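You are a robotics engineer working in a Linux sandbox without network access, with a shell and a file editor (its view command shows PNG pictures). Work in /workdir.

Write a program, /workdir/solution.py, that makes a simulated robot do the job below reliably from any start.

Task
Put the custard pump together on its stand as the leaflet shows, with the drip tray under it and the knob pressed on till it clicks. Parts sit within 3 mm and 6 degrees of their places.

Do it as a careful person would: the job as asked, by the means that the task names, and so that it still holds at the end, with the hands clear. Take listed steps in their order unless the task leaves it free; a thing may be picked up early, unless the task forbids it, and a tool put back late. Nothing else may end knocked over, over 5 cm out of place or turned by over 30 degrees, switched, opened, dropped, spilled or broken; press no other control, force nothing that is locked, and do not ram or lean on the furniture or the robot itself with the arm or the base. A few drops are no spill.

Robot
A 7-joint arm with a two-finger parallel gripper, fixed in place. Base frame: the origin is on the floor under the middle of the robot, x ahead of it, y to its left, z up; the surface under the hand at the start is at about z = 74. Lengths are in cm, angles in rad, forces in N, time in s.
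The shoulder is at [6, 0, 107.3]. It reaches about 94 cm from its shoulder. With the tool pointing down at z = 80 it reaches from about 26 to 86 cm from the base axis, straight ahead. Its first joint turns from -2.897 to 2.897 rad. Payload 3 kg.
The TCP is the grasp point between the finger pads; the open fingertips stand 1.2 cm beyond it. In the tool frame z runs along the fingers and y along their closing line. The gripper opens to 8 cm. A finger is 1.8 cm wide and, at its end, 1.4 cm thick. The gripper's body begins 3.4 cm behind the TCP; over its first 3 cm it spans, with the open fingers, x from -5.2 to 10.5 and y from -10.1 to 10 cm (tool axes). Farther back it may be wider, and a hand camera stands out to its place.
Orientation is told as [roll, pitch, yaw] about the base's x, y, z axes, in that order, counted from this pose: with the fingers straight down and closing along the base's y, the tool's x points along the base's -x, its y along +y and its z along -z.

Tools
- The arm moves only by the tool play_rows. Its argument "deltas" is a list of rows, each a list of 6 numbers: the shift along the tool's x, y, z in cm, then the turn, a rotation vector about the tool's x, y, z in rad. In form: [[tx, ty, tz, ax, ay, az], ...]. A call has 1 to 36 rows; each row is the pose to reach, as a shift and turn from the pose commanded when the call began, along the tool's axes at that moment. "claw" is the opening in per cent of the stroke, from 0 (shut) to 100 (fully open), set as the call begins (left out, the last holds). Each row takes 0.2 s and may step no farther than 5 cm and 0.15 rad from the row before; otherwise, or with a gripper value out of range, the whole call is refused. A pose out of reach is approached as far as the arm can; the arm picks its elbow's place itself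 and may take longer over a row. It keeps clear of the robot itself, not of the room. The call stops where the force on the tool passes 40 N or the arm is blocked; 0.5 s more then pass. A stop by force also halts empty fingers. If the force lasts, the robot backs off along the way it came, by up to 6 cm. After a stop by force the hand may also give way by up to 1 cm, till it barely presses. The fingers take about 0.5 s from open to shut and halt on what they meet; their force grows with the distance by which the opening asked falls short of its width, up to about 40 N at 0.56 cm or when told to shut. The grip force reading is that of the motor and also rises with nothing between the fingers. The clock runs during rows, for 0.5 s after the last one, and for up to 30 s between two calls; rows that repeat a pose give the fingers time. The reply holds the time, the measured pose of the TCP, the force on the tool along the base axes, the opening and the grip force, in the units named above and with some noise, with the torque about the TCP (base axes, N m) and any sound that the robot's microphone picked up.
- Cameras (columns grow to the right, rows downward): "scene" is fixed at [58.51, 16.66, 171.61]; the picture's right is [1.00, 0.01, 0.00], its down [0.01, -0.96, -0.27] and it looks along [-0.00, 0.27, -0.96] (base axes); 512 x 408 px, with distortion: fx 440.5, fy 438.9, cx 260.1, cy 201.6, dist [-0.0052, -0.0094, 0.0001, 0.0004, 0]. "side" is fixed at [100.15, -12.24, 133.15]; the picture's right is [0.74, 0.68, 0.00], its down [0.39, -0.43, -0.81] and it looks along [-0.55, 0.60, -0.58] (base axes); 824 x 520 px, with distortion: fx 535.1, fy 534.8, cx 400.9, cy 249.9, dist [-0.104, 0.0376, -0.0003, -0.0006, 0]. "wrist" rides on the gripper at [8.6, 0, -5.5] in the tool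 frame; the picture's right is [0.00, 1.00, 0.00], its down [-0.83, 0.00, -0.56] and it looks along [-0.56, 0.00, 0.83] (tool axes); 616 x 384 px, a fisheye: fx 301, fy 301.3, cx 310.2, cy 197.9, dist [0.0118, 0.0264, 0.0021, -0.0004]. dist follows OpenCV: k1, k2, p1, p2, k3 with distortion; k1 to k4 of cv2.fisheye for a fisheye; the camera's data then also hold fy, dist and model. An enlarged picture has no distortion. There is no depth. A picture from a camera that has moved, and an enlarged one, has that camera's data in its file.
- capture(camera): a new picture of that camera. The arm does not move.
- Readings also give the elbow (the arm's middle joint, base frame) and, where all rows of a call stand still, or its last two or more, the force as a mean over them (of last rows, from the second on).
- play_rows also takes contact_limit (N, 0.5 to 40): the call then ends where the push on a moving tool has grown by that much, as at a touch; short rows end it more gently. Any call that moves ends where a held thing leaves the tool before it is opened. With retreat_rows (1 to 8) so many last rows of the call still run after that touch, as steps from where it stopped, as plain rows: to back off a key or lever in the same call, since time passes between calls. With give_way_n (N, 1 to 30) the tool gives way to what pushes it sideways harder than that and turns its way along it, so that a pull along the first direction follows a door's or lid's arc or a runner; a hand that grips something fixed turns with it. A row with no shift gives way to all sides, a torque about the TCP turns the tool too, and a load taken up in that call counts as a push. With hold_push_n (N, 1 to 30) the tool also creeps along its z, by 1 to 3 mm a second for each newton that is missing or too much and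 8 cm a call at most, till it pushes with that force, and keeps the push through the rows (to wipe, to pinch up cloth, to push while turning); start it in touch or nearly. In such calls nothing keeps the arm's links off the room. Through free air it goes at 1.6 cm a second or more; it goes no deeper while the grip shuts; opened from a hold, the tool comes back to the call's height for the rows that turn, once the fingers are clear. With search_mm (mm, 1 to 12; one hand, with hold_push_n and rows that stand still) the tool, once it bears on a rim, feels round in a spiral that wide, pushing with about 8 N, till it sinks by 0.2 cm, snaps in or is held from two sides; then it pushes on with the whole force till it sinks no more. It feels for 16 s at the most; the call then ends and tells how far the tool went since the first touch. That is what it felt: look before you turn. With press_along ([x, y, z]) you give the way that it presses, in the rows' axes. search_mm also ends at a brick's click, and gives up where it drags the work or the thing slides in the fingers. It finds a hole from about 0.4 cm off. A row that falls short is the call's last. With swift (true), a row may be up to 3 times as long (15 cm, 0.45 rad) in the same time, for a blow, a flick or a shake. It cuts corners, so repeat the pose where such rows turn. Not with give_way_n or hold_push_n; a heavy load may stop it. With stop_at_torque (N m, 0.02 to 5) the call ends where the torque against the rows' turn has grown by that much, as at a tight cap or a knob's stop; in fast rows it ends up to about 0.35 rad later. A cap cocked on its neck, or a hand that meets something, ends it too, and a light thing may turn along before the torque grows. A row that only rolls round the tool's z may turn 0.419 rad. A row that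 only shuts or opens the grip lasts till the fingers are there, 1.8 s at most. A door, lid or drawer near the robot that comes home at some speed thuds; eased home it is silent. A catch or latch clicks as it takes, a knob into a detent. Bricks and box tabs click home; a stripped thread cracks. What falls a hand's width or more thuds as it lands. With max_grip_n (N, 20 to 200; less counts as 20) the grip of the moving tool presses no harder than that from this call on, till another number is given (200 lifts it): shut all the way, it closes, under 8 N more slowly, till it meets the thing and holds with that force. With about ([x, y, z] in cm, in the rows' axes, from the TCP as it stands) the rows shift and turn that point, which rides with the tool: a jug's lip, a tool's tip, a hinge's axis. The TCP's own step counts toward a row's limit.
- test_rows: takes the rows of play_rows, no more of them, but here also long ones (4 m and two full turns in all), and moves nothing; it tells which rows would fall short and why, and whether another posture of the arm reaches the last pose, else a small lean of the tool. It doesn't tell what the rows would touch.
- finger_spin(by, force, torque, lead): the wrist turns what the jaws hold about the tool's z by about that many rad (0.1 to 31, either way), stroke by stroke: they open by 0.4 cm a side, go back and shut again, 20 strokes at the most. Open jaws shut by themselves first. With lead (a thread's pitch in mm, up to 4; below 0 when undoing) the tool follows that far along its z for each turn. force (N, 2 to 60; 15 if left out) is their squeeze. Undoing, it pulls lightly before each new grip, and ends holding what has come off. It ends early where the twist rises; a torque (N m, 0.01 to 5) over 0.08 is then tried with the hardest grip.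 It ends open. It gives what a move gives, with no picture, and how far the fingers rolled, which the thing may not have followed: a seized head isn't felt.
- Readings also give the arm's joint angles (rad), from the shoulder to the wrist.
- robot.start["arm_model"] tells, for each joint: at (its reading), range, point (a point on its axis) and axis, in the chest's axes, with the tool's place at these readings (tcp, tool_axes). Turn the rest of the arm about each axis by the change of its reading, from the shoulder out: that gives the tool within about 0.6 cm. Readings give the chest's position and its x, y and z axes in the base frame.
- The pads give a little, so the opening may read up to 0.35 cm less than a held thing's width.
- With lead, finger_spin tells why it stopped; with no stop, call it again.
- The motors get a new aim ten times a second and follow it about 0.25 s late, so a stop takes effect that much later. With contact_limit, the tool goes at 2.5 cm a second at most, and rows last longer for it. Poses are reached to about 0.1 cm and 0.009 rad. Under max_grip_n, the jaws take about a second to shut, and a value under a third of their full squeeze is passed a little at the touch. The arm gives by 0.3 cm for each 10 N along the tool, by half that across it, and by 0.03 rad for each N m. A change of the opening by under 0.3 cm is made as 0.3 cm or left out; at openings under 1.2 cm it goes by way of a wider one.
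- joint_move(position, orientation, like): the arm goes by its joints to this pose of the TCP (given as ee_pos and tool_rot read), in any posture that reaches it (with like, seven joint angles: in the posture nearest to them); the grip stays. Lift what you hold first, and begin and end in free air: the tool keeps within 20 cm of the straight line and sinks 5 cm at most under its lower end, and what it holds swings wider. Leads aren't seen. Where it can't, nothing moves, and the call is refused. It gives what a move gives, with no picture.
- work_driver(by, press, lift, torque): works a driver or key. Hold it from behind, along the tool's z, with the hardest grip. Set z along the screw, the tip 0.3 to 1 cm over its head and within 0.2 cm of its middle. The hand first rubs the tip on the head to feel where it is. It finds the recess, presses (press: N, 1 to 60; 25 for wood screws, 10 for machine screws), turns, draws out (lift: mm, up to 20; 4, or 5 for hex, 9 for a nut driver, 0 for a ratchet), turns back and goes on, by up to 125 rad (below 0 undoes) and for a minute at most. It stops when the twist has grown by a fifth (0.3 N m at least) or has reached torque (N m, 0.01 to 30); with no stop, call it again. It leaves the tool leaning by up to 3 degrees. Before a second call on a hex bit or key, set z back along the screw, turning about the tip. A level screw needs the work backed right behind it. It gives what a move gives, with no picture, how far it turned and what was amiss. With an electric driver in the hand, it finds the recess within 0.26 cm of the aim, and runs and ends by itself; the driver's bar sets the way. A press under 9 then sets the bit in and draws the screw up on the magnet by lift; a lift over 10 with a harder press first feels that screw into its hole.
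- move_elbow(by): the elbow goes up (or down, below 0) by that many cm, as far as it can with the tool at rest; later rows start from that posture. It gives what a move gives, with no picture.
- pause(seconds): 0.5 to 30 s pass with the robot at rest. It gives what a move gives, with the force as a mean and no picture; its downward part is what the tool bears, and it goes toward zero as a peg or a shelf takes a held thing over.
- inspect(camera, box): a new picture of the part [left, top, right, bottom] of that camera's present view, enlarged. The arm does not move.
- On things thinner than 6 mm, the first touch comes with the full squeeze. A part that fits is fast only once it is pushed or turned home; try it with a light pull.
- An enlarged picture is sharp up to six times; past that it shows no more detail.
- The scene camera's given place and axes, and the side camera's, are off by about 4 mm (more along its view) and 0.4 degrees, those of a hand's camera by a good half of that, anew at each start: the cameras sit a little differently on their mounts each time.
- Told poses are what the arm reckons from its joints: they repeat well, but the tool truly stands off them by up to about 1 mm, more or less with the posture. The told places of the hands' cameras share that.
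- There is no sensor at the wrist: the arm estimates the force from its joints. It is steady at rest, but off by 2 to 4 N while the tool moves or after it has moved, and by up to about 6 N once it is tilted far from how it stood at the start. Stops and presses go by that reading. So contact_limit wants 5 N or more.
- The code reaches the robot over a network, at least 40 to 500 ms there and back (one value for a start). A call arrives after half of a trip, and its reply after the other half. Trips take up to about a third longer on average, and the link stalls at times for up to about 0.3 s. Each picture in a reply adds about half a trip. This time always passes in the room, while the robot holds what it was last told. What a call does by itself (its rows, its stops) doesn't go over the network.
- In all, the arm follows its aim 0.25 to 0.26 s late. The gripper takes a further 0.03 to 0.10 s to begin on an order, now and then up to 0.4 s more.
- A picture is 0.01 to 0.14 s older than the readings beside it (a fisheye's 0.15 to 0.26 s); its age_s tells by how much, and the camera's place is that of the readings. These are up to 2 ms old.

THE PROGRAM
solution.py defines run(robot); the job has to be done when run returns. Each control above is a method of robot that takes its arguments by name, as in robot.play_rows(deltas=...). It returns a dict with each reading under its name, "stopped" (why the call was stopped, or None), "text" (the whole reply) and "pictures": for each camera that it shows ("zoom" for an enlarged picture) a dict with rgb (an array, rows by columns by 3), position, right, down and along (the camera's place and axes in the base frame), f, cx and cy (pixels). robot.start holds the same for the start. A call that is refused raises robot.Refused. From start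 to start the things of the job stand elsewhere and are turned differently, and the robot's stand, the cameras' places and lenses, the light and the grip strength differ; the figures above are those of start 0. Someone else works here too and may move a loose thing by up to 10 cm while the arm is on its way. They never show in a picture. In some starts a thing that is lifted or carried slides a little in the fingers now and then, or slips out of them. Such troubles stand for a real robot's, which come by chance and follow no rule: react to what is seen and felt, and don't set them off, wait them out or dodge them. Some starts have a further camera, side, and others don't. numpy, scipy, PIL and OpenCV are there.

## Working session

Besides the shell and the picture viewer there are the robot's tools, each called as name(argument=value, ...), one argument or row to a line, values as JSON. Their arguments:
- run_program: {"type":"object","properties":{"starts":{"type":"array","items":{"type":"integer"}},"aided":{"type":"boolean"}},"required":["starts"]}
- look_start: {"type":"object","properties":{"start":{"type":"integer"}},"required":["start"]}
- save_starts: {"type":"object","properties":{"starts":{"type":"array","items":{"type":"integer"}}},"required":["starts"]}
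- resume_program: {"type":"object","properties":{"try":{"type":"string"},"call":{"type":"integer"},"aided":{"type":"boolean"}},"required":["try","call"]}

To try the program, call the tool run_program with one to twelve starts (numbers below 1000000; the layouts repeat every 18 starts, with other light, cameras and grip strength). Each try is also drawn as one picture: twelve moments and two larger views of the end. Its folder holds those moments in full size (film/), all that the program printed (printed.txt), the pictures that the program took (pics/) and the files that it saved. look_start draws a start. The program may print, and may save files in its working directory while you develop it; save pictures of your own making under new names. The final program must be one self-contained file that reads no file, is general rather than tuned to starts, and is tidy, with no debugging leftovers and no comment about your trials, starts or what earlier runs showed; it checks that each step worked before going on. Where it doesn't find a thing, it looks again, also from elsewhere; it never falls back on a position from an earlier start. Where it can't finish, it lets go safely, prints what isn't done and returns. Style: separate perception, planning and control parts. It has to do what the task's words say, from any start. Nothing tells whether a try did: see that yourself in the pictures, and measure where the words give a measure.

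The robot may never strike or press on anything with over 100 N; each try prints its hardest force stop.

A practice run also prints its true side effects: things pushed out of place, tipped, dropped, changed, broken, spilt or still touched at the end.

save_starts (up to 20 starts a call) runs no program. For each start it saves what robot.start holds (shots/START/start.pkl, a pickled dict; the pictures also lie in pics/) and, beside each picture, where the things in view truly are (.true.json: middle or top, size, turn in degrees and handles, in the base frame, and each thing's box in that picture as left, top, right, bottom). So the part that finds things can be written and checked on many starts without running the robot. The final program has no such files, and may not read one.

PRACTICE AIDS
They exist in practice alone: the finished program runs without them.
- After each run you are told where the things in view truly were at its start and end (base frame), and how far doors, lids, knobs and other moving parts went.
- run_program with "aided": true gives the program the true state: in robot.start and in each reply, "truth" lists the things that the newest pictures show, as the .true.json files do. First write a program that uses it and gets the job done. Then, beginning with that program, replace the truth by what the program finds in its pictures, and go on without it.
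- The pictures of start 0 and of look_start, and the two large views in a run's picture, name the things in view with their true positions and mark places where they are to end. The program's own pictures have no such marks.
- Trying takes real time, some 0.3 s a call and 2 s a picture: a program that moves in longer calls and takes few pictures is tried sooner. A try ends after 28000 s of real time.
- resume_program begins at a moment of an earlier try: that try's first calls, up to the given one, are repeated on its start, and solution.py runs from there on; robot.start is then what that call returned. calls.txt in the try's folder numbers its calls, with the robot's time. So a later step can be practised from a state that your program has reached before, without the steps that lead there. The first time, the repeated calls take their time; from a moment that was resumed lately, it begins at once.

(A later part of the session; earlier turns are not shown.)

run_program(
  starts=[18,19,20,21,22,23,24,25,26,27,28,29],
  aided=true,
)

```text
start 18: the program ran to its end; ended at 2411 s after 982 calls; force stops 1, the hardest at 56 N; side effects: cp seal on the floor; picture: runs/026_start18/film.png
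truly, at the start (base frame, cm): custard pump stand middle [51.3, 35.2, 77.8], turned -54.0 degrees; drip tray middle [66.1, 18.0, 74.9], turned 47.0 degrees; pump nozzle middle [60.6, 48.2, 76.4], turned 175.0 degrees; seal ring middle [60.5, 12.2, 74.4], turned 54.0 degrees; pump barrel middle [76.7, 24.2, 76.6], turned 83.0 degrees; plunger spring middle [40.9, 28.0, 75.3], turned 61.0 degrees; custard hopper middle [49.0, 58.6, 77.6], turned -26.0 degrees; pump plunger middle [74.7, 34.2, 80.1], turned -45.0 degrees; custard sieve middle [29.8, 57.0, 75.0], turned -117.0 degrees; hopper lid middle [38.0, 44.7, 75.3], turned -53.0 degrees; plunger knob middle [68.8, 26.8, 75.3], turned -26.0 degrees
truly, at the end (base frame, cm): custard pump stand middle [39.5, 32.1, 77.8], turned -7.0 degrees; drip tray middle [54.4, 13.5, 0.9], turned 143.0 degrees; pump nozzle middle [39.2, 30.2, 81.4], turned -132.0 degrees; pump barrel middle [52.9, 55.0, 76.6], turned -120.0 degrees; plunger spring middle [40.7, 52.7, 76.2], turned -19.0 degrees; custard hopper middle [58.9, 16.8, 77.6], turned -164.0 degrees; pump plunger middle [74.7, 34.2, 80.1], turned -45.0 degrees; custard sieve middle [29.6, 57.1, 75.0], turned -116.0 degrees; hopper lid middle [38.0, 52.2, 75.5], turned -51.0 degrees; plunger knob middle [68.8, 26.8, 75.3], turned -26.0 degrees
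truly, parts that move: pink tart box inner wall turns from 90 (shut) to 0 (open) degrees: -0 at the start, -0 to -0 on the way, -0 at the end; pink tart box right front ear turns from 90 (shut) to 0 (open) degrees: -0 at the start, -0 to -0 on the way, -0 at the end
Stopping: the nozzle is nowhere to be seen.
Not done: fitting the nozzle, seal ring, barrel, spring, hopper, plunger, sieve, lid, knob.

start 19: the program ran to its end; ended at 1075 s after 496 calls; force stops 0; side effects: none; picture: runs/026_start19/film.png
truly, at the start (base frame, cm): custard pump stand middle [58.8, 44.6, 77.8], turned -45.0 degrees; drip tray middle [48.2, 29.8, 74.9], turned -65.0 degrees; pump nozzle middle [49.0, 50.4, 76.4], turned -123.0 degrees; seal ring middle [62.2, 25.5, 74.4], turned -151.0 degrees; pump barrel middle [83.4, 30.3, 76.6], turned 99.0 degrees; plunger spring middle [62.5, 16.6, 75.3], turned 162.0 degrees; custard hopper middle [43.6, 59.8, 77.6], turned -59.0 degrees; pump plunger middle [70.6, 31.3, 80.1], turned -40.0 degrees; custard sieve middle [27.2, 54.1, 75.0], turned -74.0 degrees; hopper lid middle [37.4, 40.5, 75.3], turned -93.0 degrees; plunger knob middle [68.5, 21.3, 75.3], turned -179.0 degrees
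truly, at the end (base frame, cm): custard pump stand middle [58.8, 44.6, 77.8], turned -45.0 degrees; drip tray middle [56.3, 42.1, 76.4], turned -45.0 degrees; pump nozzle middle [57.5, 43.1, 81.4], turned 164.0 degrees; seal ring middle [57.5, 43.2, 82.0], turned -151.0 degrees; pump barrel middle [57.5, 43.2, 85.0], turned 114.0 degrees; plunger spring middle [57.4, 43.2, 85.1], turned -179.0 degrees; custard hopper middle [57.5, 43.2, 89.8], turned -74.0 degrees; pump plunger middle [57.5, 43.2, 92.0], turned -14.0 degrees; custard sieve middle [57.5, 43.2, 91.9], turned -104.0 degrees; hopper lid middle [57.5, 43.2, 94.1], turned -93.0 degrees; plunger knob middle [57.5, 43.2, 97.9], turned -149.0 degrees; custard pump leaflet middle [73.5, 59.9, 87.3], turned -44.0 degrees; pump parts holder middle [68.4, 33.1, 75.1], turned -40.0 degrees
The pump is assembled and the knob has clicked.

start 20: the program ran to its end; ended at 2542 s after 1257 calls; force stops 0; side effects: none; picture: runs/026_start20/film.png
truly, at the start (base frame, cm): custard pump stand middle [54.4, 48.7, 77.8], turned -45.0 degrees; drip tray middle [45.1, 35.7, 74.9], turned -153.0 degrees; pump nozzle middle [73.3, 25.2, 76.4], turned 132.0 degrees; seal ring middle [65.1, 19.1, 74.4], turned -163.0 degrees; pump barrel middle [35.3, 45.2, 76.6], turned 0.0 degrees; plunger spring middle [70.4, 41.9, 75.3], turned -24.0 degrees; custard hopper middle [45.1, 60.7, 77.6], turned -41.0 degrees; pump plunger middle [65.2, 34.0, 80.1], turned -22.0 degrees; custard sieve middle [35.4, 68.2, 75.0], turned 44.0 degrees; hopper lid middle [26.4, 53.5, 75.3], turned 171.0 degrees; plunger knob middle [55.6, 21.9, 75.3], turned 154.0 degrees
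truly, at the end (base frame, cm): custard pump stand middle [54.3, 48.9, 77.8], turned -50.0 degrees; drip tray middle [51.6, 46.6, 76.4], turned -50.0 degrees; seal ring middle [54.5, 46.6, 76.3], turned -85.0 degrees; pump barrel middle [52.7, 47.7, 84.2], turned -27.0 degrees; custard hopper middle [52.7, 47.7, 89.0], turned -168.0 degrees; pump plunger middle [52.8, 47.6, 92.0], turned 31.0 degrees; hopper lid middle [52.7, 47.7, 93.3], turned 145.0 degrees; plunger knob middle [52.8, 47.7, 98.0], turned 169.0 degrees; pump parts holder middle [62.6, 35.0, 75.1], turned -22.0 degrees; custard pump leaflet middle [70.8, 70.4, 87.3], turned -29.0 degrees
truly, parts that move: pink tart box right front ear turns from 90 (shut) to 0 (open) degrees: -0 at the start, -0 to -0 on the way, -0 at the end; pink tart box inner wall turns from 90 (shut) to 0 (open) degrees: -0 at the start, -0 to -0 on the way, -0 at the end
The pump is assembled and the knob has clicked.

start 21: the program ran to its end; ended at 762 s after 398 calls; force stops 0; side effects: none; picture: runs/026_start21/film.png
truly, at the start (base frame, cm): custard pump stand middle [63.0, 49.1, 77.8], turned -38.0 degrees; drip tray middle [52.9, 29.5, 74.9], turned 10.0 degrees; pump nozzle middle [59.7, 18.5, 76.4], turned -129.0 degrees; seal ring middle [64.9, 21.0, 74.4], turned -3.0 degrees; pump barrel middle [73.1, 23.8, 76.6], turned -122.0 degrees; plunger spring middle [88.5, 33.4, 75.3], turned -1.0 degrees; custard hopper middle [52.0, 64.3, 77.6], turned 157.0 degrees; pump plunger middle [80.5, 38.1, 80.1], turned -13.0 degrees; custard sieve middle [31.9, 61.5, 75.0], turned -54.0 degrees; hopper lid middle [40.4, 46.7, 75.3], turned 68.0 degrees; plunger knob middle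 [65.8, 35.4, 75.3], turned -48.0 degrees
truly, at the end (base frame, cm): custard pump stand middle [63.0, 49.1, 77.8], turned -38.0 degrees; drip tray middle [60.8, 46.2, 76.4], turned -39.0 degrees; seal ring middle [61.8, 47.6, 82.0], turned -33.0 degrees; pump barrel middle [61.7, 47.6, 85.0], turned -92.0 degrees; plunger spring middle [61.7, 47.7, 85.1], turned 114.0 degrees; custard hopper middle [61.6, 47.6, 89.8], turned 125.0 degrees; pump plunger middle [61.7, 47.6, 92.0], turned -1.0 degrees; custard sieve middle [61.7, 47.6, 91.9], turned -69.0 degrees; hopper lid middle [61.7, 47.6, 94.1], turned 34.0 degrees; plunger knob middle [61.7, 47.6, 97.9], turned -78.0 degrees; custard pump leaflet middle [85.3, 61.4, 87.3], turned -48.0 degrees; pump parts holder middle [77.8, 38.7, 75.1], turned -13.0 degrees
The pump is assembled and the knob has clicked.

start 22: the program ran to its end; ended at 349 s after 183 calls; force stops 0; side effects: none; picture: runs/026_start22/film.png
truly, at the start (base frame, cm): custard pump stand middle [29.0, 52.5, 77.8], turned 0.0 degrees; drip tray middle [50.0, 37.5, 74.9], turned 8.0 degrees; pump nozzle middle [48.7, 61.9, 76.4], turned 76.0 degrees; seal ring middle [58.5, 39.1, 74.4], turned 179.0 degrees; pump barrel middle [53.4, 49.6, 76.6], turned -155.0 degrees; plunger spring middle [39.5, 45.1, 75.3], turned -147.0 degrees; custard hopper middle [11.3, 41.7, 77.6], turned -83.0 degrees; pump plunger middle [47.3, 56.3, 80.1], turned 3.0 degrees; custard sieve middle [3.9, 67.5, 75.0], turned 132.0 degrees; hopper lid middle [27.4, 36.9, 75.3], turned -85.0 degrees; plunger knob middle [55.6, 58.8, 75.3], turned -130.0 degrees; pump parts holder middle [44.5, 56.2, 75.1], turned 3.0 degrees
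truly, at the end (base frame, cm): custard pump stand middle [29.0, 52.5, 77.8], turned 0.0 degrees; drip tray middle [28.9, 49.0, 76.4], turned 0.0 degrees; pump nozzle middle [29.0, 50.5, 81.4], turned 25.0 degrees; seal ring middle [34.0, 49.6, 76.8], turned -55.0 degrees; pump barrel middle [53.4, 49.6, 76.6], turned -155.0 degrees; plunger spring middle [39.5, 45.1, 75.3], turned -147.0 degrees; custard hopper middle [11.3, 41.7, 77.6], turned -83.0 degrees; pump plunger middle [47.3, 56.3, 80.1], turned 3.0 degrees; custard sieve middle [3.9, 67.5, 75.0], turned 132.0 degrees; hopper lid middle [27.4, 36.9, 75.3], turned -85.0 degrees; plunger knob middle [55.6, 58.8, 75.3], turned -130.0 degrees
Stopping: the arm stopped on its way (out of reach).
Not done: fitting the seal ring, barrel, spring, hopper, plunger, sieve, lid, knob.

start 23: the program ran to its end; ended at 937 s after 416 calls; force stops 0; side effects: none; picture: runs/026_start23/film.png
truly, at the start (base frame, cm): custard pump stand middle [63.6, 35.3, 77.8], turned -45.0 degrees; drip tray middle [62.8, 8.4, 74.9], turned 40.0 degrees; pump nozzle middle [70.2, 24.5, 76.4], turned -136.0 degrees; seal ring middle [76.5, 8.9, 74.4], turned 7.0 degrees; pump barrel middle [68.5, 13.9, 76.6], turned -47.0 degrees; plunger spring middle [54.6, 19.4, 75.3], turned -117.0 degrees; custard hopper middle [52.5, 51.3, 77.6], turned 114.0 degrees; pump plunger middle [81.0, 28.8, 80.1], turned -33.0 degrees; custard sieve middle [34.0, 43.3, 75.0], turned 7.0 degrees; hopper lid middle [43.7, 30.1, 75.3], turned -73.0 degrees; plunger knob middle [73.7, 17.0, 75.3], turned -72.0 degrees
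truly, at the end (base frame, cm): custard pump stand middle [63.6, 35.3, 77.8], turned -45.0 degrees; drip tray middle [61.1, 32.8, 76.4], turned -45.0 degrees; seal ring middle [62.3, 33.9, 82.0], turned -2.0 degrees; pump barrel middle [62.3, 33.8, 85.0], turned -26.0 degrees; custard hopper middle [62.3, 33.8, 89.8], turned 98.0 degrees; pump plunger middle [62.3, 33.7, 92.0], turned -28.0 degrees; hopper lid middle [62.3, 33.8, 94.1], turned -67.0 degrees; plunger knob middle [62.3, 33.7, 97.9], turned -16.0 degrees; custard pump leaflet middle [83.2, 51.1, 87.3], turned -37.0 degrees; pump parts holder middle [78.6, 30.3, 75.1], turned -33.0 degrees
truly, parts that move: pink tart box inner wall turns from 90 (shut) to 0 (open) degrees: -0 at the start, -0 to -0 on the way, -0 at the end
The pump is assembled and the knob has clicked.

start 24: the program ran to its end; ended at 5222 s after 1936 calls; force stops 4, the hardest at 97 N; side effects: cp lid on the floor; picture: runs/026_start24/film.png
truly, at the start (base frame, cm): custard pump stand middle [59.9, 39.1, 77.8], turned -49.0 degrees; drip tray middle [35.7, 36.1, 74.9], turned 35.0 degrees; pump nozzle middle [44.4, 43.4, 76.4], turned 71.0 degrees; seal ring middle [65.9, 8.2, 74.4], turned 20.0 degrees; pump barrel middle [63.3, 15.4, 76.6], turned 105.0 degrees; plunger spring middle [60.2, 23.9, 75.3], turned 18.0 degrees; custard hopper middle [48.0, 59.8, 77.6], turned 134.0 degrees; pump plunger middle [75.7, 22.8, 80.1], turned -42.0 degrees; custard sieve middle [36.5, 54.3, 75.0], turned 45.0 degrees; hopper lid middle [46.3, 25.5, 75.3], turned -17.0 degrees; plunger knob middle [79.2, 32.4, 75.3], turned -14.0 degrees
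truly, at the end (base frame, cm): custard pump stand middle [71.8, 28.1, 77.8], turned 35.0 degrees; drip tray middle [75.3, 23.3, 76.4], turned 36.0 degrees; seal ring middle [76.4, 36.4, 74.4], turned -139.0 degrees; pump barrel middle [73.0, 26.4, 84.2], turned 46.0 degrees; plunger spring middle [73.1, 26.4, 85.1], turned 118.0 degrees; custard hopper middle [53.1, 16.5, 77.6], turned -61.0 degrees; pump plunger middle [82.9, 22.6, 80.1], turned -133.0 degrees; custard sieve middle [36.5, 54.3, 75.0], turned 45.0 degrees; hopper lid middle [37.0, 8.5, 1.3], turned 42.0 degrees; plunger knob middle [80.0, 33.1, 75.3], turned -2.0 degrees; pump parts holder middle [84.7, 24.7, 75.1], turned -130.0 degrees; tartlet middle [85.7, 10.0, 75.5], turned -125.0 degrees; tartlet middle [79.8, 4.1, 75.5], turned -175.0 degrees; narrow tray middle [82.7, 7.1, 74.4], turned -45.0 degrees; tartlet middle [91.6, 16.0, 75.5], turned -75.0 degrees; tartlet middle [73.8, -1.8, 75.5], turned 135.0 degrees
truly, parts that move: pink tart box inner wall turns from 90 (shut) to 0 (open) degrees: -0 at the start, -0 to -0 on the way, -0 at the end
Stopping: the arm stopped on its way (stopped in row 3: the force on the tool passed its limit at 66 N (the readings are from after the stop); the commanded pose is now the measured one).
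Not done: fitting the barrel, spring, hopper, plunger, sieve, lid, knob.

start 25: the program ran to its end; ended at 813 s after 261 calls; force stops 0; side effects: none; picture: runs/026_start25/film.png
truly, at the start (base frame, cm): custard pump stand middle [56.3, 49.7, 77.8], turned 47.0 degrees; drip tray middle [60.3, 31.4, 74.9], turned -141.0 degrees; pump nozzle middle [77.9, 28.7, 76.4], turned -76.0 degrees; seal ring middle [66.4, 38.8, 74.4], turned -91.0 degrees; pump barrel middle [68.6, 22.1, 76.6], turned -9.0 degrees; plunger spring middle [44.1, 34.8, 75.3], turned 168.0 degrees; custard hopper middle [45.6, 61.2, 77.6], turned -51.0 degrees; pump plunger middle [78.1, 40.6, 80.1], turned -51.0 degrees; custard sieve middle [30.7, 67.4, 75.0], turned -154.0 degrees; hopper lid middle [35.4, 51.2, 75.3], turned 137.0 degrees; plunger knob middle [62.3, 58.9, 75.3], turned 139.0 degrees
truly, at the end (base frame, cm): custard pump stand middle [56.3, 49.7, 77.8], turned 47.0 degrees; drip tray middle [58.7, 33.8, 74.9], turned -142.0 degrees; pump nozzle middle [77.9, 28.7, 76.4], turned -76.0 degrees; seal ring middle [66.4, 38.8, 74.4], turned -91.0 degrees; pump barrel middle [68.6, 22.1, 76.6], turned -9.0 degrees; plunger spring middle [44.1, 34.8, 75.3], turned 168.0 degrees; custard hopper middle [45.6, 61.2, 77.6], turned -51.0 degrees; pump plunger middle [78.1, 40.6, 80.1], turned -51.0 degrees; custard sieve middle [30.7, 67.4, 75.0], turned -154.0 degrees; hopper lid middle [35.4, 51.2, 75.3], turned 137.0 degrees; plunger knob middle [45.3, 42.4, 75.3], turned -26.0 degrees; pump parts holder middle [76.3, 42.7, 75.1], turned -51.0 degrees; tartlet middle [79.8, 18.2, 75.5], turned -175.0 degrees; tartlet middle [73.8, 12.3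, 75.5], turned 135.0 degrees; narrow tray middle [82.7, 21.2, 74.4], turned -45.0 degrees; tartlet middle [85.7, 24.2, 75.5], turned -125.0 degrees
Stopping: the drip tray cannot be reached.
Not done: fitting the drip tray, nozzle, seal ring, barrel, spring, hopper, plunger, sieve, lid, knob.

start 26: the program ran to its end; ended at 0 s after 1 calls; force stops 0; side effects: none; picture: runs/026_start26/film.png
truly, at the start (base frame, cm): custard pump stand middle [59.7, 38.1, 77.8], turned -45.0 degrees; drip tray middle [56.8, 14.1, 74.9], turned 67.0 degrees; pump nozzle middle [45.4, 30.4, 76.4], turned 136.0 degrees; seal ring middle [64.2, 26.8, 74.4], turned -94.0 degrees; pump barrel middle [74.4, 12.3, 76.6], turned -113.0 degrees; plunger spring middle [41.4, 24.8, 75.3], turned -23.0 degrees; custard hopper middle [46.1, 56.9, 77.6], turned 119.0 degrees; pump plunger middle [77.6, 31.7, 80.1], turned -49.0 degrees; custard sieve middle [29.6, 51.3, 75.0], turned 17.0 degrees; hopper lid middle [37.9, 39.5, 75.3], turned -40.0 degrees; plunger knob middle [82.6, 26.1, 75.3], turned -80.0 degrees
truly, at the end (base frame, cm): custard pump stand middle [59.7, 38.1, 77.8], turned -45.0 degrees; drip tray middle [56.8, 14.1, 74.9], turned 67.0 degrees; pump nozzle middle [45.4, 30.4, 76.4], turned 136.0 degrees; seal ring middle [64.2, 26.8, 74.4], turned -94.0 degrees; pump barrel middle [74.4, 12.3, 76.6], turned -113.0 degrees; plunger spring middle [41.4, 24.8, 75.3], turned -23.0 degrees; custard hopper middle [46.1, 56.9, 77.6], turned 119.0 degrees; pump plunger middle [77.6, 31.7, 80.1], turned -49.0 degrees; custard sieve middle [29.6, 51.3, 75.0], turned 17.0 degrees; hopper lid middle [37.9, 39.5, 75.3], turned -40.0 degrees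; plunger knob middle [82.6, 26.1, 75.3], turned -80.0 degrees
ValueError: need at least one array to concatenate

start 27: the program ran to its end; ended at 1486 s after 545 calls; force stops 0; side effects: none; picture: runs/026_start27/film.png
truly, at the start (base frame, cm): custard pump stand middle [60.1, 46.2, 77.8], turned -37.0 degrees; drip tray middle [58.1, 22.0, 74.9], turned 170.0 degrees; pump nozzle middle [73.0, 21.7, 76.4], turned 52.0 degrees; seal ring middle [64.8, 11.6, 74.4], turned 6.0 degrees; pump barrel middle [77.3, 25.0, 76.6], turned -91.0 degrees; plunger spring middle [77.4, 37.9, 75.3], turned 153.0 degrees; custard hopper middle [47.6, 59.9, 77.6], turned -49.0 degrees; pump plunger middle [72.6, 33.5, 80.1], turned -51.0 degrees; custard sieve middle [35.8, 53.3, 75.0], turned -138.0 degrees; hopper lid middle [44.2, 32.4, 75.3], turned -89.0 degrees; plunger knob middle [82.5, 31.8, 75.3], turned 94.0 degrees
truly, at the end (base frame, cm): custard pump stand middle [60.1, 46.2, 77.8], turned -37.0 degrees; drip tray middle [58.0, 43.3, 76.4], turned -37.0 degrees; pump nozzle middle [59.0, 44.6, 81.4], turned 55.0 degrees; seal ring middle [59.5, 42.0, 77.0], turned 77.0 degrees; pump barrel middle [77.3, 25.0, 76.6], turned -91.0 degrees; plunger spring middle [77.4, 37.9, 75.3], turned 153.0 degrees; custard hopper middle [47.6, 59.9, 77.6], turned -49.0 degrees; pump plunger middle [72.6, 33.5, 80.1], turned -51.0 degrees; custard sieve middle [35.8, 53.3, 75.0], turned -138.0 degrees; hopper lid middle [44.2, 32.4, 75.3], turned -89.0 degrees; plunger knob middle [82.5, 31.8, 75.3], turned 94.0 degrees; pump parts holder middle [70.9, 35.6, 75.1], turned -51.0 degrees; custard pump leaflet middle [80.6, 58.5, 87.3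], turned -50.0 degrees; tartlet middle [85.7, 17.1, 75.5], turned -125.0 degrees; tartlet middle [79.8, 11.2, 75.5], turned -175.0 degrees; narrow tray middle [82.7, 14.1, 74.4], turned -45.0 degrees
Stopping: the seal ring cannot be reached.
Not done: fitting the seal ring, barrel, spring, hopper, plunger, sieve, lid, knob.

start 28: the program ran to its end; ended at 504 s after 268 calls; force stops 0; side effects: cp seal on the floor; picture: runs/026_start28/film.png
truly, at the start (base frame, cm): custard pump stand middle [61.1, 39.0, 77.8], turned -136.0 degrees; drip tray middle [65.9, 18.7, 74.9], turned -110.0 degrees; pump nozzle middle [76.2, 33.7, 76.4], turned -131.0 degrees; seal ring middle [51.8, 17.8, 74.4], turned -147.0 degrees; pump barrel middle [85.7, 22.3, 76.6], turned -27.0 degrees; plunger spring middle [78.9, 11.0, 75.3], turned -142.0 degrees; custard hopper middle [46.4, 54.9, 77.6], turned -149.0 degrees; pump plunger middle [74.9, 26.1, 80.1], turned -35.0 degrees; custard sieve middle [31.9, 45.3, 75.0], turned -53.0 degrees; hopper lid middle [44.0, 36.6, 75.3], turned -42.0 degrees; plunger knob middle [73.4, 7.7, 75.3], turned 137.0 degrees; tartlet middle [77.4, -5.4, 75.5], turned 135.0 degrees; tartlet middle [83.3, 0.6, 75.5], turned -175.0 degrees; pump parts holder middle [72.6, 27.7, 75.1], turned -35.0 degrees; narrow tray middle [86.3, 3.5, 74.4], turned -45.0 degrees; tartlet middle [89.2, 6.5, 75.5], turned -125.0 degrees
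truly, at the end (base frame, cm): custard pump stand middle [61.1, 39.0, 77.8], turned -136.0 degrees; drip tray middle [58.7, 41.7, 76.4], turned -136.0 degrees; pump nozzle middle [59.7, 40.4, 81.4], turned -147.0 degrees; pump barrel middle [85.7, 22.3, 76.6], turned -27.0 degrees; plunger spring middle [78.9, 11.0, 75.3], turned -142.0 degrees; custard hopper middle [46.4, 54.9, 77.6], turned -149.0 degrees; pump plunger middle [74.9, 26.1, 80.1], turned -35.0 degrees; custard sieve middle [31.9, 45.3, 75.0], turned -53.0 degrees; hopper lid middle [44.0, 36.6, 75.3], turned -42.0 degrees; plunger knob middle [73.4, 7.7, 75.3], turned 137.0 degrees
Stopping: the seal ring is nowhere to be seen.
Not done: fitting the seal ring, barrel, spring, hopper, plunger, sieve, lid, knob.

start 29: the program ran to its end; ended at 982 s after 341 calls; force stops 0; side effects: none; picture: runs/026_start29/film.png
truly, at the start (base frame, cm): custard pump stand middle [53.4, 35.1, 77.8], turned -49.0 degrees; drip tray middle [42.7, 22.3, 74.9], turned -170.0 degrees; pump nozzle middle [74.5, 21.8, 76.4], turned -16.0 degrees; seal ring middle [51.9, 5.4, 74.4], turned 144.0 degrees; pump barrel middle [56.6, 9.7, 76.6], turned 7.0 degrees; plunger spring middle [62.5, 14.6, 75.3], turned 110.0 degrees; custard hopper middle [43.3, 45.7, 77.6], turned -43.0 degrees; pump plunger middle [71.3, 26.3, 80.1], turned -35.0 degrees; custard sieve middle [36.3, 61.7, 75.0], turned -101.0 degrees; hopper lid middle [24.2, 41.5, 75.3], turned -153.0 degrees; plunger knob middle [64.6, 5.5, 75.3], turned -139.0 degrees; pump parts holder middle [69.0, 27.9, 75.1], turned -35.0 degrees
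truly, at the end (base frame, cm): custard pump stand middle [53.4, 35.1, 77.8], turned -49.0 degrees; drip tray middle [44.9, 17.3, 74.9], turned -49.0 degrees; pump nozzle middle [74.5, 21.8, 76.4], turned -16.0 degrees; seal ring middle [51.9, 5.4, 74.4], turned 144.0 degrees; pump barrel middle [56.6, 9.7, 76.6], turned 7.0 degrees; plunger spring middle [62.5, 14.6, 75.3], turned 110.0 degrees; custard hopper middle [43.3, 45.7, 77.6], turned -43.0 degrees; pump plunger middle [71.3, 26.3, 80.1], turned -35.0 degrees; custard sieve middle [36.3, 61.7, 75.0], turned -101.0 degrees; hopper lid middle [24.2, 41.5, 75.3], turned -153.0 degrees; plunger knob middle [64.6, 5.5, 75.3], turned -139.0 degrees; pump parts holder middle [69.0, 27.9, 75.1], turned -35.0 degrees; tartlet middle [70.3, -5.4, 75.5], turned 135.0 degrees; tartlet middle [76.2, 0.6, 75.5], turned -175.0 degrees; narrow tray middle [79.2, 3.5, 74.4], turned -45.0 degrees; tartlet middle [82.2, 6.5, 75.5], turned -125.0 degrees
Stopping: the drip tray cannot be reached.
Not done: fitting the drip tray, nozzle, seal ring, barrel, spring, hopper, plunger, sieve, lid, knob.
```

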